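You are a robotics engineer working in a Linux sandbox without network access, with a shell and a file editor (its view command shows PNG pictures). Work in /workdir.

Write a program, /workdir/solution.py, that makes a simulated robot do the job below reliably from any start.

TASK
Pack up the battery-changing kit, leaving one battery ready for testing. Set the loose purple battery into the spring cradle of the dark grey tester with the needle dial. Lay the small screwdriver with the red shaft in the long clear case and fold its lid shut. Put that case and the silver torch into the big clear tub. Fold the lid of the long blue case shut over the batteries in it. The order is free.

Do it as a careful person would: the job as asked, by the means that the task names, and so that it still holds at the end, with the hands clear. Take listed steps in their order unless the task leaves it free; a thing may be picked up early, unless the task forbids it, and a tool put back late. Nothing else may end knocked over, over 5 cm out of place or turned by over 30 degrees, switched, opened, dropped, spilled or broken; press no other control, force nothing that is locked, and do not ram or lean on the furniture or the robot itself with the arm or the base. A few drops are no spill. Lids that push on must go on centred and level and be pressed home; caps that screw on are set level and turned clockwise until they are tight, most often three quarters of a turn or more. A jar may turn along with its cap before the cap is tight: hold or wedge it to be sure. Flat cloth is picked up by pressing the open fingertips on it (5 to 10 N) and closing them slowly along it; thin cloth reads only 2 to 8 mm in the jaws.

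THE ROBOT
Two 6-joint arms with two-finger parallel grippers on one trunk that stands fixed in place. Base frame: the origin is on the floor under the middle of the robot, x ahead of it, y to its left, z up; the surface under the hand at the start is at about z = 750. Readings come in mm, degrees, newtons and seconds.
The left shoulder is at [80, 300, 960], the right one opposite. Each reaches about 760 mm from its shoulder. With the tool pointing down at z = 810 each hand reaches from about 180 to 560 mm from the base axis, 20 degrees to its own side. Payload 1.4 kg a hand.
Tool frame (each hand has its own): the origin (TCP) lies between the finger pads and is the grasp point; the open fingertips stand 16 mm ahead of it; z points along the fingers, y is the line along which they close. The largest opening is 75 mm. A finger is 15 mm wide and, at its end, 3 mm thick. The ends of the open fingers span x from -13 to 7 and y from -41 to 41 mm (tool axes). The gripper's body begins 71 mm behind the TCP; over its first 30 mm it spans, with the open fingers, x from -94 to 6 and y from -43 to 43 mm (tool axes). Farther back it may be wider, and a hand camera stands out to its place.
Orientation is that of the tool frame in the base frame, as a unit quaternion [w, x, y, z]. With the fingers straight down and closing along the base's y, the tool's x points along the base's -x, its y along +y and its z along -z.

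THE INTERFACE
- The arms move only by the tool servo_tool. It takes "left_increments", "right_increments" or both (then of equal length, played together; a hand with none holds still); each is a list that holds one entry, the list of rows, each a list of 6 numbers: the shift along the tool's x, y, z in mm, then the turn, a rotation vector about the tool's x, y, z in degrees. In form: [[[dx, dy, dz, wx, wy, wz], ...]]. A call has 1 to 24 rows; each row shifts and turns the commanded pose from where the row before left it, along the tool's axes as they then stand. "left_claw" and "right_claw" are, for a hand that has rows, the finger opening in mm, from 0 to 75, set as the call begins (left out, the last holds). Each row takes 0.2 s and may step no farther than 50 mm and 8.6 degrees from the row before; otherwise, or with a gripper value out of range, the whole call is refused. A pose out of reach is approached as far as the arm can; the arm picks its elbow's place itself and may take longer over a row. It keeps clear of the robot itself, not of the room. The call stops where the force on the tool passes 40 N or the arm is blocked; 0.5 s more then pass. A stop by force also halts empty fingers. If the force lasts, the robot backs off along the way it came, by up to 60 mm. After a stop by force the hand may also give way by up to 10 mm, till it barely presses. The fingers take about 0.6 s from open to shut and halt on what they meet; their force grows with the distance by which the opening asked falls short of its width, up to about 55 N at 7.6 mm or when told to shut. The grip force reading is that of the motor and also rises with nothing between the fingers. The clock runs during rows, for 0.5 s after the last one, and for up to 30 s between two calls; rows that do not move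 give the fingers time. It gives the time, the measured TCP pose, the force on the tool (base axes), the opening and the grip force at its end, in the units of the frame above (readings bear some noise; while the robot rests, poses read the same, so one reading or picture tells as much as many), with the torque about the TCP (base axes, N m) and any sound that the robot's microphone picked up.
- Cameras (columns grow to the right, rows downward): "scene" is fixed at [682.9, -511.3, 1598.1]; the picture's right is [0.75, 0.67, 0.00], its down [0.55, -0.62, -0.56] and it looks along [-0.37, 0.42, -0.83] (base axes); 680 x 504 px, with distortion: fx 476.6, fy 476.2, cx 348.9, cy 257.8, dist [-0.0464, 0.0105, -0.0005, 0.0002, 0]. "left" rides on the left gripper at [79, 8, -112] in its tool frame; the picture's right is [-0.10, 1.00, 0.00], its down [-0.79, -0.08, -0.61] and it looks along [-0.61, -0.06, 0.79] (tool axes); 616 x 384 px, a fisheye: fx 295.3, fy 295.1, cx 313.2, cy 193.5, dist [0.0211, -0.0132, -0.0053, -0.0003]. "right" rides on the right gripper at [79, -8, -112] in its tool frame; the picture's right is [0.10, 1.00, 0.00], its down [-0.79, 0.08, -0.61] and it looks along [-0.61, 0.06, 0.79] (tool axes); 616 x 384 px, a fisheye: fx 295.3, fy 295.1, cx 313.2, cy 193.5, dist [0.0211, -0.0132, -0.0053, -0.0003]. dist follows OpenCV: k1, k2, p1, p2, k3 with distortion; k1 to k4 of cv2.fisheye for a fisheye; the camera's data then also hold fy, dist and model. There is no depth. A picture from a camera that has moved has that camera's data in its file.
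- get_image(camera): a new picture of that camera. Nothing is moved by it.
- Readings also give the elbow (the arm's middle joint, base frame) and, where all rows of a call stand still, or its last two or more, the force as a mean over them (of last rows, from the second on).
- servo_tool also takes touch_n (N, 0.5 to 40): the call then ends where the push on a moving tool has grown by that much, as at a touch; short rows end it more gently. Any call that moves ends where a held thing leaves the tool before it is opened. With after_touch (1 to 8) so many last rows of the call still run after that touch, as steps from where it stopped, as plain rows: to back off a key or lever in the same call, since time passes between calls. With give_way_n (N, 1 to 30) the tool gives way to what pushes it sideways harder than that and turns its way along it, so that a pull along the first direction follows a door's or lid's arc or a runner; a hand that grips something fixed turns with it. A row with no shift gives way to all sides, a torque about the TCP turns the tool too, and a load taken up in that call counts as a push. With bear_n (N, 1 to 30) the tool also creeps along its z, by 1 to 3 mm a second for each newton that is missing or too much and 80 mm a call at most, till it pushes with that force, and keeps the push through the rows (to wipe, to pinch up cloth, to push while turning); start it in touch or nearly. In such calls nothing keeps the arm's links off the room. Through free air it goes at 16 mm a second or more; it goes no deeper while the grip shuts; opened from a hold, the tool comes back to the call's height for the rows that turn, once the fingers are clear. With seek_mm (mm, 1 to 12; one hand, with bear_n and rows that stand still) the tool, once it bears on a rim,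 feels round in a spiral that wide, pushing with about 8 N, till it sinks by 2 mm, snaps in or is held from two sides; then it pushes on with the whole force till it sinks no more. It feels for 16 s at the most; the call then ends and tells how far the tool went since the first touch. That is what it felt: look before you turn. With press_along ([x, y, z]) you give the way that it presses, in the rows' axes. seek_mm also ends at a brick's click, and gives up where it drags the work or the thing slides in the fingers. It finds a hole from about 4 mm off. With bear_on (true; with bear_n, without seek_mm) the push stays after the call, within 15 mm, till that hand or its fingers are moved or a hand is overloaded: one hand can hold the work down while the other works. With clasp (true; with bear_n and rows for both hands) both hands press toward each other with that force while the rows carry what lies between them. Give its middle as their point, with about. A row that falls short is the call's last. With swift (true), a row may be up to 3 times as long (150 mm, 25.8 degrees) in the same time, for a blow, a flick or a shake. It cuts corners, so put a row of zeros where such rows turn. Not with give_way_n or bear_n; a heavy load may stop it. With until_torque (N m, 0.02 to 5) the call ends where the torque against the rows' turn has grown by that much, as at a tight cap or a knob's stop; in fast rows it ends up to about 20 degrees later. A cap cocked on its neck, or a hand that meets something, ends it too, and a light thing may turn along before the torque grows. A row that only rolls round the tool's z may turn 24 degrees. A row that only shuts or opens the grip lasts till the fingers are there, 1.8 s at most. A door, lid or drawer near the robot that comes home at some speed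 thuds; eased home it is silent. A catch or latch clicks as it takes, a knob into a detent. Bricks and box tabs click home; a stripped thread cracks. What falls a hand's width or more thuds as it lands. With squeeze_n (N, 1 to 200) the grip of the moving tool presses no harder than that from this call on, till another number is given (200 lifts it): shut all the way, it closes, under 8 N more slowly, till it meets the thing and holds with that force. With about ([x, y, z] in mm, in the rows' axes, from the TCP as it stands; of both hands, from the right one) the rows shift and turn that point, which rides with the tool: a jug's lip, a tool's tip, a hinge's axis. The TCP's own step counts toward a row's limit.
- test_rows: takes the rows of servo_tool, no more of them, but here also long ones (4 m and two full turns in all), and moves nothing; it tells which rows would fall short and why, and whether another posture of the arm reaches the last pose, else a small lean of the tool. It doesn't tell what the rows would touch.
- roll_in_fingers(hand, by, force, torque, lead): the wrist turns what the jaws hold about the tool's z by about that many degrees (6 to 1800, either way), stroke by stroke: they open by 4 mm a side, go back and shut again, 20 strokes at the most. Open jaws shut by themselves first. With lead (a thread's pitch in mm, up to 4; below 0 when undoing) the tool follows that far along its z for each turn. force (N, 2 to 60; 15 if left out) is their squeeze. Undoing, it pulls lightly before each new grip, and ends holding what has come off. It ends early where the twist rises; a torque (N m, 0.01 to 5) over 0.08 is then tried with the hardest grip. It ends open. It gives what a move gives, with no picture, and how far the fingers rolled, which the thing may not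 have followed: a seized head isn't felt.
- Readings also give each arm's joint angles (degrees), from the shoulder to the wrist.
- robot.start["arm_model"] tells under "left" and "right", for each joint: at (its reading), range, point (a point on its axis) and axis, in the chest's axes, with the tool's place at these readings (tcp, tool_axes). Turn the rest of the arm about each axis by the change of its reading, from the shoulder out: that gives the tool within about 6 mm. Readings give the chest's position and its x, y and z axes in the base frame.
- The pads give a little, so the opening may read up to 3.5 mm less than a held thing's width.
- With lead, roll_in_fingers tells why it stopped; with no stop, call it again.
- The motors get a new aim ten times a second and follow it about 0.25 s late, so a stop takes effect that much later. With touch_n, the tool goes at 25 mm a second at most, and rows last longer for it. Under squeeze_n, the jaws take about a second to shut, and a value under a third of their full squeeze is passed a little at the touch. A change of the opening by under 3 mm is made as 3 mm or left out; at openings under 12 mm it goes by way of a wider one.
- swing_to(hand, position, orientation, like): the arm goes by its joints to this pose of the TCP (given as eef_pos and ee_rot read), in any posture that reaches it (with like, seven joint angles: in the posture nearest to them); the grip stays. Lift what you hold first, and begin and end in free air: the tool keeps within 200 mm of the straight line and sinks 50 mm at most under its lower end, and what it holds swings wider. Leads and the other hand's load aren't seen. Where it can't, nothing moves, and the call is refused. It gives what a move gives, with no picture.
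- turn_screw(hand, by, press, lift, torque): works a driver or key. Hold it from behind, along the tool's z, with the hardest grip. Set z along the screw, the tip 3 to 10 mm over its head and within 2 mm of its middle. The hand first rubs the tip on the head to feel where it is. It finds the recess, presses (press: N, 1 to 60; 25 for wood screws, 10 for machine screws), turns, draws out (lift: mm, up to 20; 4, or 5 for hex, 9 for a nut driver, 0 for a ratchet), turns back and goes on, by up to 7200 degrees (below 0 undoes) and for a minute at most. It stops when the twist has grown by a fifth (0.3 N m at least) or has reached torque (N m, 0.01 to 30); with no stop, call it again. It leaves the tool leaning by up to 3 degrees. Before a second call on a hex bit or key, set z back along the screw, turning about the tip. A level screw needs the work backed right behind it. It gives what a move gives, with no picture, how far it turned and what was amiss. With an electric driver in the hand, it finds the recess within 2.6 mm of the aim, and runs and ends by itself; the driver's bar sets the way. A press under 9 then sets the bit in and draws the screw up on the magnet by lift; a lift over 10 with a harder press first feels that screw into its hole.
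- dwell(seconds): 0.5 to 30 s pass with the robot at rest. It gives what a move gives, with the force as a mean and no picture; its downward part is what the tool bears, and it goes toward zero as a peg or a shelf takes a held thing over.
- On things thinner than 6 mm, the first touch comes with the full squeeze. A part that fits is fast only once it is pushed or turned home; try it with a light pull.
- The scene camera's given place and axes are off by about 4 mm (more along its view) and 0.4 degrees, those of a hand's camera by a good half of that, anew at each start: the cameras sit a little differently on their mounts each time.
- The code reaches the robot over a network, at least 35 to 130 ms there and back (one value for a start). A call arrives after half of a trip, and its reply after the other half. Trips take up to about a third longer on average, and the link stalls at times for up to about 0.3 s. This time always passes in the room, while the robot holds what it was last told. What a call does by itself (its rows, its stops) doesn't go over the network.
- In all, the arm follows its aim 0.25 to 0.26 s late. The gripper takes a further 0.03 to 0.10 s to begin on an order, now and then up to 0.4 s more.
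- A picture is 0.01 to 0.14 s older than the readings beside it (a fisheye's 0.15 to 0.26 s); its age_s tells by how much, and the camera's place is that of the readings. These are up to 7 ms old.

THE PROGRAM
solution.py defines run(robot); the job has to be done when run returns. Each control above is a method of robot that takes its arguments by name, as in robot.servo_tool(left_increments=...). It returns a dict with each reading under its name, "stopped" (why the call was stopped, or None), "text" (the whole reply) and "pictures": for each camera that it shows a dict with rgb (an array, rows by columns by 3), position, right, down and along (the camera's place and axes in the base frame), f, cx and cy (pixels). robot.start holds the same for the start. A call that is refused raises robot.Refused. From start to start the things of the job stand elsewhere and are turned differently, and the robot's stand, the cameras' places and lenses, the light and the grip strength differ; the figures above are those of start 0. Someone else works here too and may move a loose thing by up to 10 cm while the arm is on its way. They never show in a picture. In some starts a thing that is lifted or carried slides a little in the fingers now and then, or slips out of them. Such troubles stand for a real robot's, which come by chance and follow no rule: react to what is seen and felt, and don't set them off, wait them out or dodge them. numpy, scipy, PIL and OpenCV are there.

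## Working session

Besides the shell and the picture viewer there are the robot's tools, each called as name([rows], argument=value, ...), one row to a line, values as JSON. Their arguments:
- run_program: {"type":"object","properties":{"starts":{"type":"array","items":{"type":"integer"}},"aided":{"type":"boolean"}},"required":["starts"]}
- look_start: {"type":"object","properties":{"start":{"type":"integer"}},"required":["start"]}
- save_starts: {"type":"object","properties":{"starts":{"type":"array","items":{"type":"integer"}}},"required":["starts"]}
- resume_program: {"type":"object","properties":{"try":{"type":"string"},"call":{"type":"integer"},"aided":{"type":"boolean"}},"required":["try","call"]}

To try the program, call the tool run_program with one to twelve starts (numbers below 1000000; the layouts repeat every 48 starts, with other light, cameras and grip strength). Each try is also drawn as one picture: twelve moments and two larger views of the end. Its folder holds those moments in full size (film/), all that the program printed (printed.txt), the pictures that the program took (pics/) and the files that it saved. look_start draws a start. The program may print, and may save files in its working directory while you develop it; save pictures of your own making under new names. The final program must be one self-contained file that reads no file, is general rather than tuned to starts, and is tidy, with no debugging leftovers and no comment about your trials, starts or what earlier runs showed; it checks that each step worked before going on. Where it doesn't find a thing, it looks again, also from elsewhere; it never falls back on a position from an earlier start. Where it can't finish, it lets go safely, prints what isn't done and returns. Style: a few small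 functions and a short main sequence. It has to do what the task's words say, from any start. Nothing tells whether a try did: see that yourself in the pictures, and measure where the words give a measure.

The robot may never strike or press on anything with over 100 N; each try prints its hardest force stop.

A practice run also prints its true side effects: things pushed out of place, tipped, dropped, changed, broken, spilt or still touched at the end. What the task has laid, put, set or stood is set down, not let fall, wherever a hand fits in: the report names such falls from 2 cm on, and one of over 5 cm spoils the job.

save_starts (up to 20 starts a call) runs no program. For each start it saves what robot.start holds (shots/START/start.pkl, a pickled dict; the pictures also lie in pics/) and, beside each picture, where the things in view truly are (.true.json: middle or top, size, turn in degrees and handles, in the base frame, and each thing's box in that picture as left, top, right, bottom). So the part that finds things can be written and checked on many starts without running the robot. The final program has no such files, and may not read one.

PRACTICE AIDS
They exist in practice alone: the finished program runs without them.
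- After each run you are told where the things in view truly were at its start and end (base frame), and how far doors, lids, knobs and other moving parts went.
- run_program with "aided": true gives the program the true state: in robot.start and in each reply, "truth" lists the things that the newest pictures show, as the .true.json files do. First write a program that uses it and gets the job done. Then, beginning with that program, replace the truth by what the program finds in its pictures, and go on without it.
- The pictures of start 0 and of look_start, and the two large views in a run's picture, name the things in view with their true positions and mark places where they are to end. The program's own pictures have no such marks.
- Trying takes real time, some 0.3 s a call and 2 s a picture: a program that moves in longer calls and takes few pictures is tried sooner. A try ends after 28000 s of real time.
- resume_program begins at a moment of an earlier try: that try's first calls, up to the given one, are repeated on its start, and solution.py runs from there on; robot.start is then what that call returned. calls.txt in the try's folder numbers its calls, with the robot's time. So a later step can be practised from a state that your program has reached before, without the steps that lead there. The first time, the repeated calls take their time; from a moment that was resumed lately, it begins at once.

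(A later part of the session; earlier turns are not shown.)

```bash
cd /workdir && ls && wc -l src/*.py && cat src/j_steps.py
```

```text
ba.py
bat.pkl
bl.sh
boxcal.py
build.py
ctx.sh
d1.txt
d2.txt
dev.py
e1.py
e10.py
e11.py
e12.py
e13.py
e14.py
e2.py
e3.py
e4.py
e5.py
e6.py
e7.py
e8.py
e9.py
ed.py
ex1.py
ex2.py
ex3.py
ex4.py
ex5.py
ex6.py
ex_base.py
fake.py
fit2.py
fitk.py
geo.py
kin.py
lg.sh
mont.py
o.txt
o1.txt
o2.txt
orth.py
p005_0.pkl
p005_12.pkl
p005_7.pkl
p006.pkl
p1.py
par.sh
pics
reba.py
runs
seed.txt
shapefit.py
shots
solution.py
src
src_v1
src_v2
src_v3
src_v4
src_v5
src_v6
start0
t1.py
t10.py
t11.py
t12.py
t13.py
t14.py
t15.py
t16.py
t17.py
t18.py
t19.py
t2.py
t20.py
t21.py
t22.py
t3.py
t30.py
t31.py
t32.py
t33.py
t34.py
t35.py
t36.py
t37.py
t38.py
t39.py
t4.py
t40.py
t41.py
t42.py
t43.py
t44.py
t45.py
t46.py
t47.py
t48.py
t5.py
t50.py
t51.py
t52.py
t53.py
t54.py
t55.py
t56.py
t57.py
t58.py
t59.py
t6.py
t60.py
t61.py
t62.py
t63.py
t64.py
t65.py
t66.py
t67.py
t68.py
t69.py
t7.py
t70.py
t71.py
t8.py
t9.py
torch.pkl
tr.py
tubfit.pkl
tubfit2.pkl
v
   95 src/a_geometry.py
  111 src/b_chain.py
  226 src/c_views.py
  156 src/d_room.py
   93 src/e_things.py
  140 src/f_finding.py
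  167 src/g_arm.py
  166 src/h_bench.py
  230 src/i_carry.py
  296 src/j_steps.py
   37 src/k_main.py
  127 src/z_dev.py
 1844 total
# ---------------------------------------------------------------- the steps of the job

CASE_FLOOR, TUB_FLOOR, CRADLE_FLOOR = TABLE + 4, TABLE + 7, TABLE + 10
PLATE, SEAT = 25, 17        # in the tester's frame: the x of the plus contact and the z of a seated battery's axis
TILT = 18                   # of the battery as its plus end goes in


def either_end(pose):
    return [pose, pose @ turn(180 * Z)]


def stow_screwdriver(bench):
    screwdriver, case = bench.screwdriver, bench.clear_case
    bench.locate(case, screwdriver)
    spots = Spots([(cost, pose) for cost, y in ((0, -8), (0.7, -14)) for pose in either_end(case.pose @ shift([0, y, 4]))],
                  CASE_FLOOR, bench.room(screwdriver))
    put_down(bench, take_up(bench, screwdriver, spots), spots, case)
    if np.any(abs(apply(inv(case.pose), screwdriver.points())[:, :2]) > [106, 34]):
        raise Trouble("the screwdriver does not lie in the clear case")
    bench.things.remove(screwdriver)


class Stroke(NamedTuple):
    """A route to behind an open lid, and the poses that lead from there down onto the shut lid."""
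    cost: float
    arm: Arm
    route: Route
    arc: np.ndarray


def plan_stroke(bench, case, size):
    _, width, height = size
    tips = np.array([apply(case.pose @ hinge(width, height, angle), [0, 13 - width / 2, height + 10])
                     for angle in np.linspace(120, 0, 13)])
    hand, room, others = hand_shape(0), bench.room(), bench.room(case)

    def rate(option, budget):
        arm, yaw, lean = option
        bearing = heading(tips[6] - arm.chain.points[0])
        arc = np.array([shift(tip) for tip in tips - tips[6]]) @ leaning(arm.chain, tips[6], bearing + yaw, lean) @ shift(-15 * Z)
        if any(arm.chain.reaches(pose) is None for pose in arc[::4]):
            return None
        cost = others.crowding(arc, hand).max()
        route = route_to(arm.chain, arc[0], hand, room, budget - cost)
        return route and Stroke(cost + route.cost, arm, route, arc)

    return cheapest([((lean / 15) ** 2 + abs(yaw) / 100, (arm, yaw, lean)) for arm in bench.arms
                     for yaw in both_ways((0, 35, 70, 100)) for lean in (0, 10, 20, 30, 40)], rate, BUDGET)


def shut_lid(bench, case, size, shut):
    bench.locate(case)
    stroke = plan_stroke(bench, case, size)
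    if not stroke:
        raise Trouble(f"neither hand can get behind the lid of the {case.name}")
    arm = stroke.arm
    arc = approach(bench, arm, case, stroke.route, close_look=False, claw=0) @ inv(stroke.arc[0]) @ stroke.arc
    arm.slide(arc[0], pace=12)
    arm.way_out = [raised(arc[-1], hand_shape(0), FREE_AIR)]
    arm.follow(arc[1:])
    latched = "click" in arm.reply["text"] or any(
        arm.press(shift(-4 * Z) @ arc[-1], -force * Z) < 1 or "click" in arm.reply["text"] for force in (4, 8, 12))
    arm.way_out = [shift(30 * Z) @ arc[-1], stroke.route.top]
    arm.withdraw(rest=2)
    arm.set_jaws(75)
    views = [bench.look(arm), bench.overlook()]
    case.kind = max(case.kind, shut, key=lambda kind: fit_outline(kind, case.pose, views).agreement)
    case.known = case.find(views[:1])
    if case.kind is not shut or not latched:
        raise Trouble(f"the lid of the {case.name} is not shut")


def shut_clear_case(bench):
    shut_lid(bench, bench.clear_case, CLEAR_SIZE, CLEAR_SHUT)


def shut_blue_case(bench):
    shut_lid(bench, bench.blue_case, BLUE_SIZE, BLUE_SHUT)


RIM = Grasp((0,), 108, 0, 14, 40, 40, (0, 6, 12))


def drag_tub(bench, move):
    """Slides the tub over the table by its rim."""
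    tub, rim = bench.tub, Thing("tub", TUB, 0, RIM)
    put_back(bench)
    side = min((tub.pose @ turn(angle * Z) for angle in range(0, 360, 90)), key=lambda side: side[0, 1])
    plan = plan_pick(bench, rim, side @ shift([0, 109, 0]) @ turn(-10 * X), bench.room())
    arm, goal = plan.arm, approach(bench, plan.arm, tub, plan.route, close_look=False, claw=RIM.opening)
    arm.slide(goal, pace=8)
    arm.settle(goal)
    arm.set_jaws(0, squeeze_n=15)
    arm.way_out = [shift(move) @ pose for pose in arm.way_out]
    try:
        arm.slide(shift(move) @ goal, pace=6, rest=2)
    finally:
        arm.set_jaws(RIM.opening)
        tub.move_to(arm.pose @ inv(goal) @ tub.pose, dragged=True)
        tub.lay(tub.pose, TABLE)
        tub.known = False
    bench.locate(tub)


def reach_tub(bench, plan):
    """Gives the outcome of plan(), having pulled the tub nearer if there was none."""
    tub, here, outcome = bench.tub, bench.tub.pose, plan()
    room, shape = bench.room(tub, *tub.contents), balls(tub.kind.bulk, 4)
    arm = min(bench.arms, key=lambda arm: norm(arm.chain.points[0] - here[:3, 3]))
    for length, angle in itertools.product((30, 55, 80, 105), (0, 25, -25, 50, -50)):
        move = apply(turn(angle * Z), length * arm.inward(here))
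        if not outcome and room.clearance(between(here, shift(move) @ here, 15), shape).min() > 0:
            tub.move_to(shift(0.8 * move) @ here)
            helps = plan()
            tub.move_to(here)
            if helps:
                drag_tub(bench, move)
                outcome = plan()
                break
    if not outcome:
        raise Trouble("neither hand reaches into the tub")
    return outcome


def return_tub(bench):
    if norm(bench.tub.drift) > 35:
        drag_tub(bench, -bench.tub.drift)


def case_spots(bench, side):
    poses = [(cost, pose) for cost, y in ((0, -12), (1.5, -24)) for pose in either_end(bench.tub.pose @ turn(side * Z) @ shift([0, y, 7]))]
    return Spots(poses, TUB_FLOOR, bench.room(bench.clear_case))


def torch_spots(bench, case_pose):
    """Places on the tub's floor beside a case that has the given pose."""
    case, tub = bench.clear_case, bench.tub
    side = min(range(0, 360, 90), key=lambda side: apply(inv(tub.pose @ turn(side * Z)), case_pose[:3, 3])[1])
    poses = [(abs(x) / 30, pose) for x in (-14, 0, 14) for y in (44, 54, 64)
             for pose in either_end(tub.pose @ turn(side * Z) @ shift([x, y, 7]))]
    others = [thing.points() for thing in bench.things if thing not in (case, bench.torch) and thing.known]
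    return Spots(poses, TUB_FLOOR, Room(others + [apply(case_pose, case.kind.bulk)]))


class Side(NamedTuple):
    cost: float
    angle: float


def stow_case(bench):
    def rate(side, budget):
        spots = case_spots(bench, side)
        first = plan_carry(bench, bench.clear_case, spots, budget)
        second = first and plan_carry(bench, bench.torch, torch_spots(bench, spots.poses[0][1]), budget - first.cost)
        return second and Side(first.cost + second.cost, side)

    bench.locate(bench.tub, bench.clear_case, bench.torch)
    side = reach_tub(bench, lambda: cheapest([(0, 90), (0, 270), (3, 0), (3, 180)], rate, 1.4 * BUDGET))
    spots = case_spots(bench, side.angle)
    put_down(bench, take_up(bench, bench.clear_case, spots), spots, bench.tub)
    bench.tub.contents.append(bench.clear_case)


def stow_torch(bench):
    bench.locate(bench.tub, bench.torch)
    reach_tub(bench, lambda: plan_carry(bench, bench.torch, torch_spots(bench, bench.clear_case.pose)))
    spots = torch_spots(bench, bench.clear_case.pose)
    put_down(bench, take_up(bench, bench.torch, spots), spots, bench.tub)
    bench.tub.contents.append(bench.torch)


def in_cradle(tester, x, z, tilt, y=0.0):
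    """The battery's pose with the middle of its plus end at x, y and z and its minus end raised by tilt."""
    return tester.pose @ shift([x, y, z]) @ turn(tilt * Y) @ shift([-25, 0, -7])


def off_seat(bench):
    """How far the battery's minus and plus ends are from their seats, along the tester's axes."""
    ends = apply(inv(bench.tester.pose) @ bench.battery.pose, [[-25, 0, 7], [25, 0, 7]])
    return ends - [[PLATE - 50, 0, SEAT], [PLATE, 0, SEAT]]


def between_contacts(bench):
    return np.all(abs(off_seat(bench)) < [[4, 5, 12], [4, 5, 7]])


def meet_plate(bench, arm, grip):
    """Slides the battery along the cradle till it nudges the plate; gives the grip, corrected if it has slid in the fingers."""
    tester = bench.tester
    for lift in (2, 3.5, 3.5, 2, 2):
        before = tester.pose
        arm.slide(in_cradle(tester, PLATE + 2, SEAT + lift, TILT) @ grip, pace=3, rest=2)
        bench.confirm(tester, [bench.look(arm)])
        touched = apply(inv(before), tester.pose[:3, 3])[0] > 0.8
        beyond = apply(inv(tester.pose) @ arm.pose @ inv(grip), [25, 0, 7])[0] - PLATE
        if touched and abs(beyond) < 2:
            return grip
        if touched or beyond > 1:
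            grip = shift(beyond * X) @ grip
    raise Trouble("the battery does not get to the plate")


def insert_battery(bench):
    """Sets the battery's plus end against the cradle's plate and levels it, which pushes the spring back."""
    battery, tester = bench.battery, bench.tester
    entry = PLATE - 6, SEAT + 3, TILT
    spots = Spots([(0, in_cradle(tester, *entry))], CRADLE_FLOOR, bench.room(battery),
                  in_cradle(tester, PLATE + 6, SEAT + 2, 3), ((0, 42), (2, 36)), station=-6)
    arm = take_up(bench, battery, spots)
    goal = approach(bench, arm, tester, place_route(arm, battery, arm.hold, spots, np.inf))
    grip = inv(in_cradle(tester, *entry)) @ goal
    arm.slide(shift(7 * Z) @ goal, pace=8)
    arm.settle(shift(7 * Z) @ goal)
    arm.slide(goal, pace=3)
    arm.settle(goal, tolerance=2, tries=2)
    grip = meet_plate(bench, arm, grip)
    push = apply(tester.pose, [0.15, 0.15 * np.sign(goal[:3, 2] @ tester.pose[:3, 1]), -1]) - tester.pose[:3, 3]
    arm.follow([in_cradle(tester, PLATE + 1, SEAT, tilt) @ grip for tilt in (TILT, TILT, 16, 14, 12, 10, 8, 7)],
               forces=[force * push for force in (1, 2, 3, 4, 5, 6, 6, 6)], rest=2)
    let_go(arm, CRADLE_FLOOR + 2)
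    arm.way_out[0] = shift(32 * unit(Z - arm.pose[:3, 2])) @ arm.pose
    arm.withdraw()


def free_battery(bench):
    """Takes a battery that lies askew out of the cradle, minus end first so that the spring lets go of it."""
    battery = bench.battery
    plan = plan_pick(bench, battery, battery.pose, bench.room(battery))
    pick(bench, battery, plan)
    arm, pivot = plan.arm, battery.pose @ shift([25, 0, 7])
    arm.follow([pivot @ turn(tilt * Y) @ inv(pivot) @ arm.pose for tilt in (0, 5, 10, 15, 20)], forces=5 * [-4 * Z])
    arm.relax()
    arm.way_out[0] = shift(20 * Z) @ arm.pose
    put_back(bench)


ASTRIDE = Grasp((0,), 7, 21, 9, 9, 9, (0, 10, 19, 27, 35, 43))


def plan_press(bench):
    """The best arm and route to bring the fingertips astride the battery in its seat."""
    seat = in_cradle(bench.tester, PLATE, SEAT, 0)
    return plan_pick(bench, Thing("cradle", BATTERY, 0, ASTRIDE), seat, bench.room(bench.battery))


def inspect_cradle(bench):
    """Finds the battery in pictures from two sides, which tell its height too."""
    tester, battery, plan, views = bench.tester, bench.battery, plan_press(bench), []
    arm, top = plan.arm, plan.route.top
    bench.use(arm)
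    for distance in (130, 0):
        arm.swing(arm.chain.motors_for(shift(distance * arm.inward(top)) @ top)[0], claw=75)
        views.append(bench.look(arm))
    tester.known, battery.known = tester.find(views), battery.find(views, freedoms=LOOSE)
    if not (tester.known and battery.known):
        raise Trouble("the battery is not to be seen in the tester")
    if between_contacts(bench):
        at_plate = shift(-off_seat(bench)[1, 0] * tester.pose[:3, 0]) @ battery.pose
        battery.pose = fit_outline(BATTERY, at_plate, views, LOOSE[1:], (5, 3, 3, 3)).pose


def press_battery(bench):
    """Presses the battery down with the fingertips astride it, nearer to its higher end."""
    plan, tester = plan_press(bench), bench.tester
    arm = plan.arm
    minus, plus = off_seat(bench)
    _, y, z = (minus + plus) / 2
    goal = approach(bench, arm, tester, plan.route, claw=ASTRIDE.opening)
    along, across = tester.pose[:3, 0], tester.pose[:3, 1]
    goal = shift(np.clip(1.5 * (plus[2] - minus[2]), -10, 10) * along + np.clip(y, -1.5, 1.5) * across) @ goal
    fingers = unit(goal[:3, 2] - along * (along @ goal[:3, 2]))
    astride = shift((y - np.clip(y, -1.5, 1.5)) * across + z * Z) @ goal
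    arm.slide(shift(-10 * fingers) @ astride, pace=8)
    arm.settle(shift(-10 * fingers) @ astride)
    arm.slide(astride, pace=4)
    arm.press(goal, 8 * unit(fingers / 2 - Z))
    arm.relax()
    arm.way_out[0] = shift(-32 * fingers) @ arm.pose
    arm.withdraw()


def load_battery(bench):
    battery, tester = bench.battery, bench.tester
    bench.locate(tester, battery)
    if not between_contacts(bench):
        if np.all(abs(off_seat(bench)) < 15):
            free_battery(bench)
        insert_battery(bench)
    for allowed in ([0.5, 2.5], [1.3, 3.2], [1.8, 3.7], [2.5, 4.2]):
        inspect_cradle(bench)
        if between_contacts(bench) and np.all(off_seat(bench)[:, 2] < allowed):
            return
        if not between_contacts(bench) or norm(tester.drift) > 35:
            break
        press_battery(bench)
    raise Trouble("the battery does not sit in the cradle")
```

```bash
cd /workdir && cat src/i_carry.py src/k_main.py
```

```text
# ---------------------------------------------------------------- planning to pick and place

BUDGET = 45
VIA_TABLE = Route(9)        # stands for laying a thing down somewhere else first


class Plan(NamedTuple):
    """A hold is the pose, in the tool's frame, of the line along which a thing is gripped."""
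    cost: float
    arm: Arm
    hold: np.ndarray
    route: Route


class Detour(NamedTuple):
    cost: float
    plan: Plan
    pose: np.ndarray


class Spots(NamedTuple):
    """Where a thing may be laid: (cost, pose) pairs, the height of the floor there, and the room round it.

    sequel is a pose that the thing is to be brought to from there, rolls are the (cost, angle)
    pairs by which the hand has to lean sideways, and it has to grip behind the station.
    """
    poses: list
    floor: float
    room: Room
    sequel: np.ndarray = None
    rolls: tuple = ()
    station: float = np.inf


def both_ways(values):
    return np.unique([sign * value for value in values for sign in (1, -1)])


def holds(grasp):
    """The ways to hold a thing, as (cost, hold) pairs."""
    for x, flip, pitch in itertools.product(grasp.stations, (0, 180), both_ways((0, 11, 22, 32, 42))):
        hold = shift(grasp.depth * Z) @ inv(shift(x * X) @ turn(pitch * Y) @ turn(flip * Z) @ DOWN)
        covered = apply(inv(hold), [[5, 0, 16], [6, 0, 0], [-5, 0, 16], [-20, 0, 1]])[:, 0]
        if not grasp.keep_off or min(covered * np.sign(x)) > grasp.keep_off:
            yield abs(abs(x) - abs(grasp.stations[0])) / 20 + (pitch / 20) ** 2, hold


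def tools_at(thing, poses, hold, rolls):
    """The tool's poses with the held thing at each of the poses and the hand leaning sideways by each roll."""
    leans = np.array([shift(thing.grasp.height * Z) @ turn(roll * X) @ inv(hold) for roll in rolls])
    return (np.array(poses)[:, None] @ leans).reshape(-1, 4, 4)


def pick_route(arm, thing, pose, hold, room, budget):
    rolls = both_ways(thing.grasp.rolls)
    wanted = tools_at(thing, [pose], hold, rolls)
    goals = raised(wanted, hand_shape(thing.grasp.width + 2), pose[2, 3] + 1)
    shallow = (goals - wanted)[:, 2, 3] / abs(apply(inv(hold), [[5, 0, 16], [-5, 0, 16]])[:, 2].min())
    costs = np.where(shallow < 0.65, 5 * (rolls / rolls.max()) ** 2 + 12 * shallow ** 2, np.inf)
    return best_route(arm.chain, costs, goals, hand_shape(thing.grasp.opening), room, budget)


def place_route(arm, thing, hold, spots, budget):
    if apply(inv(hold), thing.grasp.depth * Z)[0] > spots.station:
        return None
    hand, load = hand_shape(thing.grasp.release), thing.as_load(hold)
    ease, most = (25, 43) if max(thing.grasp.rolls) > 15 else (13, 27)
    leans = spots.rolls or [((roll / ease) ** 2, roll) for roll in (0, 10, 19, 27, 35, 43) if roll <= most]
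    roll_costs, rolls = zip(*{(cost, sign * roll) for cost, roll in leans for sign in (1, -1)})
    costs, poses = zip(*spots.poses)
    costs = np.add.outer(costs, roll_costs).ravel()
    goals = raised(tools_at(thing, poses, hold, rolls), np.vstack([hand, load]), spots.floor)
    if spots.sequel is not None:
        ends = tools_at(thing, [spots.sequel], hold, rolls)
        costs = costs + np.where(arm.chain.may_reach(shift(-8 * arm.inward(ends[0])) @ ends),
                                 spots.room.crowding(ends, hand[hand[:, 2] < -5]), np.inf)
    brushing = load + 0.1 * (load.mean(0) - load)
    return best_route(arm.chain, costs, goals, np.vstack([hand, brushing]), spots.room, budget, balls(load[:, :3], 2))


def plan_carry(bench, thing, spots, budget=BUDGET, detour=VIA_TABLE):
    """The best arm, hold and way to pick a thing up so that it can be laid on one of the spots."""
    room = bench.room(thing)

    def rate(option, budget):
        arm, hold = option
        pick = pick_route(arm, thing, thing.pose, hold, room, budget) or detour
        place = pick and place_route(arm, thing, hold, spots, budget - pick.cost)
        return place and Plan(pick.cost + place.cost, arm, hold, pick)

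    return cheapest([(cost, (arm, hold)) for arm in bench.arms for cost, hold in holds(thing.grasp)], rate, budget)


def plan_pick(bench, thing, pose, room):
    """The best arm, hold and way to get the jaws round a thing at a pose."""
    def rate(option, budget):
        route = pick_route(option[0], thing, pose, option[1], room, budget)
        return route and Plan(route.cost, *option, route)

    plan = cheapest([(2 * cost, (arm, hold)) for arm in bench.arms for cost, hold in holds(thing.grasp)], rate, 2 * BUDGET)
    if not plan:
        raise Trouble(f"neither hand reaches the {thing.name}")
    return plan


def table_spots(bench, thing, arm, hold):
    """For each way that a thing may point, the nearest free places on the table where an arm can have it with a hold."""
    room, (edge, _), shape, spots = bench.room(thing), bench.area[0], balls(thing.kind.bulk[::7], 10), []
    for yaw in range(0, 360, 20):
        poses = np.array([flat_pose(*where) for where in lattice(edge + np.arange(60, 400, 40), np.arange(-400, 410, 40), [yaw])])
        costs = room.crowding(poses, shape) + [norm(difference(pose, thing.pose) / [150, 150, 150, 90, 90, 90]) for pose in poses]
        costs[~arm.chain.may_reach(shift(-25 * arm.inward(thing.pose)) @ tools_at(thing, poses, hold, [0]))] = np.inf
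        spots += [(costs[i], poses[i]) for i in np.argsort(costs)[:8]]
    return Spots(spots, TABLE, room)


def plan_detour(bench, thing, plan):
    """A plan to lay a thing where the plan's arm can take it with the plan's hold, and that spot."""
    spots = table_spots(bench, thing, plan.arm, plan.hold)

    def rate(pose, budget):
        pick = pick_route(plan.arm, thing, pose, plan.hold, spots.room, budget)
        first = pick and plan_carry(bench, thing, spots._replace(poses=[(0, pose)]), budget - pick.cost, None)
        return first and Detour(first.cost + pick.cost, first, pose)

    return cheapest(spots.poses, rate, BUDGET)


# ---------------------------------------------------------------- picking and placing

SQUEEZE = 30


def approach(bench, arm, thing, route, close_look=True, claw=None):
    """Goes down a route till just short of its goal, looking at the thing that it leads to; gives the corrected goal."""
    bench.use(arm)
    arm.swing(arm.chain.motors_for(route.top)[0], claw=None if arm.held else 75)
    arm.anchor()
    views = [bench.look(arm), bench.overlook()]
    bench.mind_others(views, thing, arm.held)
    change = bench.confirm(thing, views) if thing else np.eye(4)
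    if claw is not None:
        arm.set_jaws(claw)
    arm.way_out = [route.top]
    arm.slide(change @ route.near, rest=2)
    if thing and close_look:
        change = bench.confirm(thing, [bench.look(arm), bench.overlook()]) @ change
    arm.way_out = [change @ route.near, route.top]
    arm.settle(change @ route.near, tolerance=2)
    return change @ route.goal


def pick(bench, thing, plan):
    arm, grasp = plan.arm, thing.grasp
    goal = approach(bench, arm, thing, plan.route, claw=grasp.opening)
    arm.slide(goal, pace=8)
    if arm.settle(goal) > 5:
        raise Trouble(f"the jaws do not get round the {thing.name}")
    arm.set_jaws(0, squeeze_n=SQUEEZE)
    if not grasp.width - 5 < arm.gap < grasp.width + 3:
        arm.set_jaws(grasp.opening)
        thing.known = False
        raise Trouble(f"the jaws missed the {thing.name}")
    line = inv(arm.pose) @ thing.pose @ shift(grasp.height * Z)
    along, across = unit(line[:3, 0] * [1, 0, 1]), np.sign(line[1, 1]) * Y
    arm.take(thing, frame([along, across, np.cross(along, across)], line[:3, 3] * [1, 0, 1]))
    arm.way_out = [shift(20 * Z) @ arm.pose] + arm.way_out[1:]


def let_go(arm, base):
    """Opens the jaws as far as there is room for them, and notes where the thing now lies."""
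    thing, line = arm.held, arm.pose @ arm.hold
    arm.take(None)
    thing.lay(line, base)
    arm.set_jaws(thing.grasp.release)
    if arm.gap < thing.grasp.release - 2:
        arm.set_jaws(arm.gap)


def lower(arm, goal):
    """Sets the load on its floor; if it has tipped in the fingers, a light grip lets it swing back level."""
    arm.follow(between(arm.pose, goal, 8))
    if arm.settle(goal, tolerance=2, tries=2) > 5:
        arm.set_jaws(0, squeeze_n=6)
        if arm.settle(goal, tolerance=3) > 12:
            arm.set_jaws(0, squeeze_n=SQUEEZE)
            raise Trouble(f"something is in the way of the {arm.held.name}")


def put_down(bench, arm, spots, target=None):
    thing = arm.held
    route = place_route(arm, thing, arm.hold, spots, np.inf)
    if not route:
        raise Trouble(f"there is no way to lay the {thing.name} down as it is held")
    lower(arm, approach(bench, arm, target, route))
    let_go(arm, spots.floor)
    arm.withdraw(rest=2)
    view = bench.look(arm)
    thing.known = thing.find([view], margin=-0.15) or (thing is bench.torch and gleams(view, thing.pose))
    if not thing.known:
        raise Trouble(f"the {thing.name} is not to be seen where it was laid")


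def put_back(bench):
    """Lays whatever is in a hand back on the table."""
    for arm in bench.arms:
        if arm.held:
            spots = table_spots(bench, arm.held, arm, arm.hold)
            spots.poses.append((0, flat_pose(*arm.held.pose[:2, 3], heading(arm.held.pose[:3, 0]))))
            put_down(bench, arm, spots)


def take_up(bench, thing, spots):
    """Gets a thing into a hand that can lay it on one of the spots, and gives that hand's arm."""
    for arm in bench.arms:
        if arm.held is thing and place_route(arm, thing, arm.hold, spots, np.inf):
            return arm
    put_back(bench)
    bench.locate(thing)
    plan = plan_carry(bench, thing, spots)
    if plan and plan.route.goal is None:
        detour = plan_detour(bench, thing, plan)
        if detour:
            pick(bench, thing, detour.plan)
            put_down(bench, detour.plan.arm, Spots([(0, detour.pose)], TABLE, bench.room(thing)))
        plan = plan_carry(bench, thing, spots, detour=None)
    if not plan:
        raise Trouble(f"neither hand can take the {thing.name} to its place")
    pick(bench, thing, plan)
    return plan.arm
# ---------------------------------------------------------------- the job

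JOB = {     # each step with its words and the step that it has to wait for
    Bench.survey: ("find the things", None),
    shut_blue_case: ("shut the blue case", Bench.survey),
    stow_screwdriver: ("lay the screwdriver in the clear case", Bench.survey),
    shut_clear_case: ("shut the clear case", stow_screwdriver),
    load_battery: ("set the battery into the tester", Bench.survey),
    stow_case: ("put the clear case into the tub", shut_clear_case),
    stow_torch: ("put the torch into the tub", Bench.survey),
    return_tub: ("push the tub back to its place", Bench.survey),
}


def attempt(bench, step, tries=4):
    """Takes a step, beginning it anew after trouble, and tells whether it got done."""
    for _ in range(tries):
        try:
            step(bench)
            return True
        except (Trouble, bench.robot.Refused) as trouble:
            print(f"{step.__name__}: {trouble}")
    return False


def run(robot):
    bench, done = Bench(robot), {None}
    for step in 2 * list(JOB):
        if step not in done and JOB[step][1] in done:
            if attempt(bench, step):
                done.add(step)
            else:
                attempt(bench, put_back)
    attempt(bench, Bench.stand_clear)
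    for step in JOB:
        if step not in done:
            print("Not done:", JOB[step][0])
```

```bash
cd /workdir && cat src/g_arm.py src/h_bench.py
```

```text
# ---------------------------------------------------------------- moving an arm

class Arm:
    """Moves one hand to true poses, making up for the friction in its soft joints."""
    FRICTION = np.array([0.36, 0.65, 0.3, 0.22, 0.38, 0.3])     # degrees that a joint trails its aim

    def __init__(self, robot, side):
        self.robot, self.side, self.chain = robot, side, Chain(robot.start, side)
        self.motors = self.chain.home
        self.note(robot.start)
        self.aim = self.motors = self.reading
        self.adrift = False
        self.way_out = [shift(40 * Z) @ self.pose]
        self.take(None)

    def take(self, thing, hold=None):
        self.held, self.hold = thing, hold
        self.load, self.weight = (thing.as_load(hold), thing.grasp.weight * Z) if thing else (NOTHING, 0 * Z)

    def inward(self, pose):
        """The level direction from a pose to the arm's foot."""
        return unit((self.chain.points[0] - pose[:3, 3]) * [1, 1, 0])

    def note(self, reply):
        w, *xyz = reply[f"{self.side}_ee_rot"]
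        pose = frame(Rotation.from_quat([*xyz, w]).as_matrix().T, reply[f"{self.side}_eef_pos"])
        self.read(pose, np.array(reply[f"{self.side}_joint angles"])[self.chain.used])
        self.gap, self.reply = reply[f"{self.side}_finger_gap"], reply

    def read(self, pose, seed):
        """Takes in a reading of the tool's pose; the joints follow their readings only beyond their play."""
        self.reading = self.chain.inverse(pose, seed)[0]
        self.motors = np.clip(self.motors, self.reading - self.chain.PLAY, self.reading + self.chain.PLAY)

    @property
    def links(self):
        return self.motors + self.chain.sag(self.motors)

    @property
    def pose(self):
        return self.chain.true_pose(self.links, self.chain.errors)

    def body(self):
        """The arm, its hand and its load as balls in the base frame."""
        joints = self.chain.forward(self.motors)[1]
        links = np.linspace(joints[:-1], joints[1:], 10).reshape(-1, 3)
        return np.vstack([balls(links, 55), placed(self.pose, np.vstack([hand_shape(int(self.gap)), self.load]))])

    def rows(self, start, end):
        step = inv(self.chain.forward(start)[0]) @ self.chain.forward(end)[0]
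        if norm(step[:3, 3]) < 49 and norm(angles(step)) < 8.5:
            return [np.r_[step[:3, 3], angles(step)].tolist()]
        return self.rows(start, (start + end) / 2) + self.rows((start + end) / 2, end)

    def send(self, aims, claw=None, **options):
        rows = [row for start, end in zip([self.aim, *aims], aims) for row in self.rows(start, end)]
        if claw is not None:
            options[f"{self.side}_claw"] = float(claw)
        for aim in aims:
            self.motors = np.clip(self.motors, aim - self.FRICTION - 0.2, aim + self.FRICTION + 0.2)
        for first in range(0, len(rows), 24):
            self.note(self.robot.servo_tool(**{f"{self.side}_increments": [rows[first:first + 24]]}, **options))
            hitch = self.reply["stopped"] or ("out of reach" in self.reply["text"] and "a pose is out of reach")
            if hitch:
                break
        self.aim, self.adrift = (self.reading, True) if hitch else (aims[-1], self.adrift)
        self.check_load()
        if hitch and "left the tool" in hitch:
            self.send(aims[np.argmin(norm(np.subtract(aims, self.reading), axis=1)):])
        elif hitch:
            raise Trouble(f"the {self.side} arm stopped: {hitch}")

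    def check_load(self):
        if self.held and self.gap < self.held.grasp.width - 7:
            thing = self.held
            thing.lay(self.pose @ self.hold, TABLE)
            thing.known = False
            self.take(None)
            raise Trouble(f"the {thing.name} slipped out of the fingers")

    def resting_aim(self):
        """The aim that just bears the load where the arm stands."""
        return self.motors + self.chain.strain(self.motors, self.weight)

    def drive(self, targets, rest=0, forces=None, **options):
        """Takes the motors through the targets, aiming ahead of them by their friction and by the force to bear with at each."""
        lag, aims = np.clip(self.aim - self.resting_aim(), -self.FRICTION - 0.6, self.FRICTION + 0.6), []
        for start, end, force in zip([self.motors, *targets], targets, forces or itertools.repeat(0 * Z)):
            lag = np.clip(lag + 4 * (end - start), np.minimum(lag, -self.FRICTION), np.maximum(lag, self.FRICTION))
            aims.append(end + lag + self.chain.strain(end, force + self.weight))
        self.send(aims + aims[-1:] * rest, **options)

    def follow(self, poses, **options):
        targets = [self.motors]
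        for pose in poses:
            targets.append(self.chain.motors_for(pose, targets[-1])[0])
        self.drive(targets[1:], **options)

    def slide(self, goal, pace=20, **options):
        """Goes straight to a pose; pace is the length of a row."""
        self.follow(between(self.pose, goal, pace), **options)
        if norm(difference(goal, self.pose)[:3]) > 12:
            raise Trouble(f"something is in the way of the {self.side} hand")

    def settle(self, goal, tolerance=1.5, tries=4):
        """Corrects what is left of the way to a pose, and gives how far off the hand has stayed."""
        for _ in range(tries):
            miss = difference(goal, self.pose)
            if norm(miss[:3]) < tolerance and norm(miss[3:]) < 1.5:
                break
            self.follow([goal])
        return norm(difference(goal, self.pose)[:3])

    def press(self, pose, force):
        """Goes to a pose and bears there with a force; gives how far above the pose the hand has stayed."""
        motors = self.chain.motors_for(pose, self.motors)[0]
        strain = self.chain.strain(motors, force)
        end = motors + strain + np.clip(strain, -self.FRICTION, self.FRICTION)
        self.send([self.aim + share * (end - self.aim) for share in (0.35, 0.7, 1, 1, 1)])
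        return self.pose[2, 3] - pose[2, 3]

    def relax(self):
        """Stops pushing on whatever the hand touches."""
        if abs(self.aim - self.resting_aim()).max() > 0.25:
            self.send([self.resting_aim()] * 2)

    def swing(self, end, **options):
        """Goes through free air to the motors' angles, lifting the shoulder on the way if the hand would dip."""
        self.withdraw()
        if self.adrift:
            self.anchor()
        shape = np.vstack([hand_shape(75), self.load])

        def path(shares, lift):
            return self.motors + np.outer(shares, end - self.motors) - np.outer(np.sin(np.pi * shares), [0, lift, 0, 0, 0, 0])

        for lift in range(0, 30, 3):
            poses = [self.chain.true_pose(q + self.chain.sag(q), self.chain.errors) for q in path(np.linspace(0, 1, 11), lift)]
            heights = [lowest(pose, shape) for pose in poses]
            if min(heights) > min(FREE_AIR, heights[0], heights[-1]) - 5:
                break
        steps = np.array([difference(*pair) for pair in zip(poses, poses[1:])])
        count = int(10 * max(norm(steps[:, :3], axis=1).max() / 42, norm(steps[:, 3:], axis=1).max() / 8)) + 1
        paces = np.cumsum([0.4] + [1] * count + [0.4])
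        self.drive(path(paces / paces[-1], lift), rest=2, **options)
        if abs(end - self.motors).max() > 6:
            raise Trouble(f"the {self.side} arm fell short of a pose")

    def anchor(self):
        """Gives the arm a known aim again: the sum of its rows drifts, and a stop takes the aim away."""
        self.aim, self.adrift = self.resting_aim(), False
        pose = self.chain.forward(self.aim)[0]
        *xyz, w = Rotation.from_matrix(pose[:3, :3]).as_quat().tolist()
        self.note(self.robot.swing_to(hand=self.side, position=pose[:3, 3].tolist(), orientation=[w, *xyz],
                                      like=self.reply[f"{self.side}_joint angles"]))

    def withdraw(self, **options):
        """Goes back up to free air the way it came down."""
        if self.way_out:
            stations = [self.pose] + self.way_out
            self.way_out = stations[-1:]
            self.follow([pose for leg, pace in zip(zip(stations, stations[1:]), (12, 25, 25)) for pose in between(*leg, pace)], **options)
            self.way_out = []

    def set_jaws(self, opening, **options):
        self.relax()
        self.send([self.aim], claw=opening, **options)
# ---------------------------------------------------------------- the bench: both arms and the things

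class Grasp(NamedTuple):
    """How a thing is taken across its length."""
    stations: tuple     # where along it
    height: float       # of the gripped line above its underside
    depth: float        # how far ahead of the TCP that line lies
    width: float
    opening: float      # of the jaws as they come down round it
    release: float      # of the jaws as they let it go
    rolls: tuple        # how far the hand may lean sideways as it picks
    weight: float = 0   # in newtons
    keep_off: float = 0  # how far the fingers stay from its middle


class Thing:
    """A thing of the job; sure is the agreement from which a sighting of it counts."""

    def __init__(self, name, kind, sure, grasp=None):
        self.name, self.kind, self.sure, self.grasp = name, kind, sure, grasp
        self.pose, self.known, self.contents, self.vain_searches = None, False, [], 0
        self.drift = np.zeros(3)        # how far the robot's own work has shifted it

    def move_to(self, pose, dragged=False):
        """Notes a new pose; a leap that was not dragged is taken for someone else's doing."""
        for thing in self.contents:
            thing.move_to(pose @ inv(self.pose) @ thing.pose)
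        if self.pose is not None and (dragged or norm(pose[:3, 3] - self.pose[:3, 3]) < 30):
            self.drift += pose[:3, 3] - self.pose[:3, 3]
        self.pose = pose

    def lay(self, line, base):
        """Notes that it lies on a floor of the given height, under the line along which it was held."""
        self.move_to(shift([*line[:2, 3], base]) @ turn(heading(line[:3, 0]) * Z))

    def find(self, views, area=None, margin=0.0, freedoms=FLAT):
        """Looks for it within the area, or else round its last place, and tells whether it was seen."""
        base, hints = (TABLE, []) if self.pose is None else (self.pose[2, 3], [self.pose])
        reach = 115 + np.ptp(self.kind.bulk[:, 0]) / 2
        area = area or (self.pose[:2, 3] - reach, self.pose[:2, 3] + reach)
        sighting = search(self.kind, views, area, base, hints, freedoms)
        if sighting.agreement < self.sure + margin:
            return False
        self.move_to(sighting.pose)
        self.known = True
        return True

    def points(self):
        return apply(self.pose, self.kind.bulk)

    def as_load(self, hold):
        """Its shape in the frame of the tool that holds it."""
        corners = np.vstack([part[0] for part in self.kind.parts])
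        return balls(apply(hold @ shift(-self.grasp.height * Z), np.vstack([corners[::3], self.kind.bulk[::13]])))


class Bench:
    LOOKOUTS = np.array([           # joint angles from which either hand overlooks its half of the table
        (8, 5, 105, 84, 90, 0), (48, 22, 84, 80, 80, 25), (25, 36, 64, 72, 100, -15),
        (3, 24, 86, 52, 90, -65), (-20, 16, 94, 78, 84, 5)])
    PARKED = np.array([-68, 21, 90, 68, 90, 0])

    def __init__(self, robot):
        self.robot, self.arms = robot, [Arm(robot, side) for side in ("left", "right")]
        self.screwdriver = Thing("screwdriver", SCREWDRIVER, 0.65, Grasp((-15, -40), 6.5, 11, 13, 28, 23, (0, 10, 20)))
        self.torch = Thing("torch", TORCH, 0.45, Grasp((-20, -45, 5), 17, 3, 30, 46, 38, (0, 12, 24), 1.9))
        self.battery = Thing("battery", BATTERY, 0.6, Grasp((-15, -10, 0, 12), 7, 12.5, 14, 25, 19, (0, 10, 20, 30)))
        self.clear_case = Thing("clear case", CLEAR_OPEN, 0.5, Grasp((26, -26, 38, -38), 14, 8, 68, 75, 75, (0, 6, 12), 0.9, 18))
        self.blue_case = Thing("blue case", BLUE_OPEN, 0.5)
        self.tester = Thing("tester", TESTER, 0.55)
        self.tub = Thing("tub", TUB, 0.55)
        self.things = [value for value in vars(self).values() if isinstance(value, Thing)]
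        self.calibration = self.area = self.at_work = None

    def survey(self):
        """Shows the table to both hands' cameras, calibrates the arms on these pictures and finds the things."""
        views = []
        for arm in self.arms[::-1]:
            own = [View(self.robot.start["pictures"][arm.side], arm.chain, arm.links)]
            for lookout in self.LOOKOUTS:
                arm.swing(lookout)
                own.append(self.picture(arm))
            arm.swing(self.PARKED)
            find_fingertips(arm.chain, own)
            views += own
        views.append(self.picture())
        self.calibration = Calibration([arm.chain for arm in self.arms], views)
        self.area = work_area(views)
        for thing in self.things:
            thing.find(views, self.area)

    def use(self, arm):
        """Gets the other arm out of the way."""
        if self.at_work not in (arm, None):
            self.at_work.swing(self.PARKED)
        self.at_work = arm

    def stand_clear(self):
        self.use(None)

    def picture(self, arm=None):
        camera = arm.side if arm else "scene"
        picture = self.robot.get_image(camera=camera)["pictures"][camera]
        if not arm:
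            return View(picture)
        arm.read(camera_pose(picture) @ inv(arm.chain.mount), arm.motors)
        return View(picture, arm.chain, arm.links, arm.gap)

    def look(self, arm):
        """A view from a hand's camera, which also serves to keep the calibration up to date."""
        view = self.picture(arm)
        self.calibration.add(view)
        if arm.held:
            view.hide(placed(arm.pose @ arm.hold @ shift(-arm.held.grasp.height * Z), balls(arm.held.kind.bulk, 4)))
        return view

    def overlook(self):
        """A view from the scene camera."""
        view = self.picture()
        view.pose = self.calibration.survey[-1].pose
        for arm in self.arms:
            view.hide(arm.body())
        return view

    def locate(self, *needed):
        """Looks again for all things whose place is not known, since they may be needed or in the way."""
        for thing in self.things:
            if not thing.known and thing.vain_searches < 2 and not self.seek(thing):
                thing.vain_searches += 1
        for thing in needed:
            if not thing.known:
                raise Trouble(f"the {thing.name} is nowhere to be seen")

    def seek(self, thing):
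        """Looks for a thing from more and more places."""
        last_place = np.array([400, 1, TABLE]) if thing.pose is None else thing.pose[:3, 3]
        views = []
        for arm in [arm for arm in self.arms if arm.held] or sorted(self.arms, key=lambda arm: norm(arm.chain.points[0] - last_place)):
            self.use(arm)
            for lookout in sorted(self.LOOKOUTS, key=lambda q: norm(arm.chain.forward(q)[0][:3, 3] - last_place)):
                arm.swing(lookout, claw=None if arm.held else 75)
                views += [self.look(arm)]
                if len(views) > 1 and thing.find(views + [self.overlook()], self.area, margin=0.15):
                    return True
        return thing.find(views + [self.overlook()], self.area)

    def confirm(self, thing, views):
        """Checks that a thing is still about where it was, and gives the small correction of its pose."""
        before, points = thing.pose, thing.points()
        thing.known = thing.find(views, margin=-0.15) and norm(thing.points() - points, axis=1).max() < 15
        if not thing.known:
            raise Trouble(f"the {thing.name} is not where it was")
        return thing.pose @ inv(before)

    def mind_others(self, views, *own):
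        """Makes sure that none of the other things on the table has been moved, maybe into the way."""
        for thing in self.things:
            if thing.known and thing not in own and thing.pose[2, 3] < TABLE + 1:
                before, agreement = thing.pose, fit_outline(thing.kind, thing.pose, views).agreement
                if agreement < thing.sure and thing.find(views, margin=max(0.65, agreement + 0.25) - thing.sure):
                    if norm(difference(thing.pose, before)[:3]) > 15:
                        raise Trouble(f"the {thing.name} has been moved")
                    thing.move_to(before)

    def room(self, *without):
        return Room([thing.points() for thing in self.things if thing.known and thing not in without])
```

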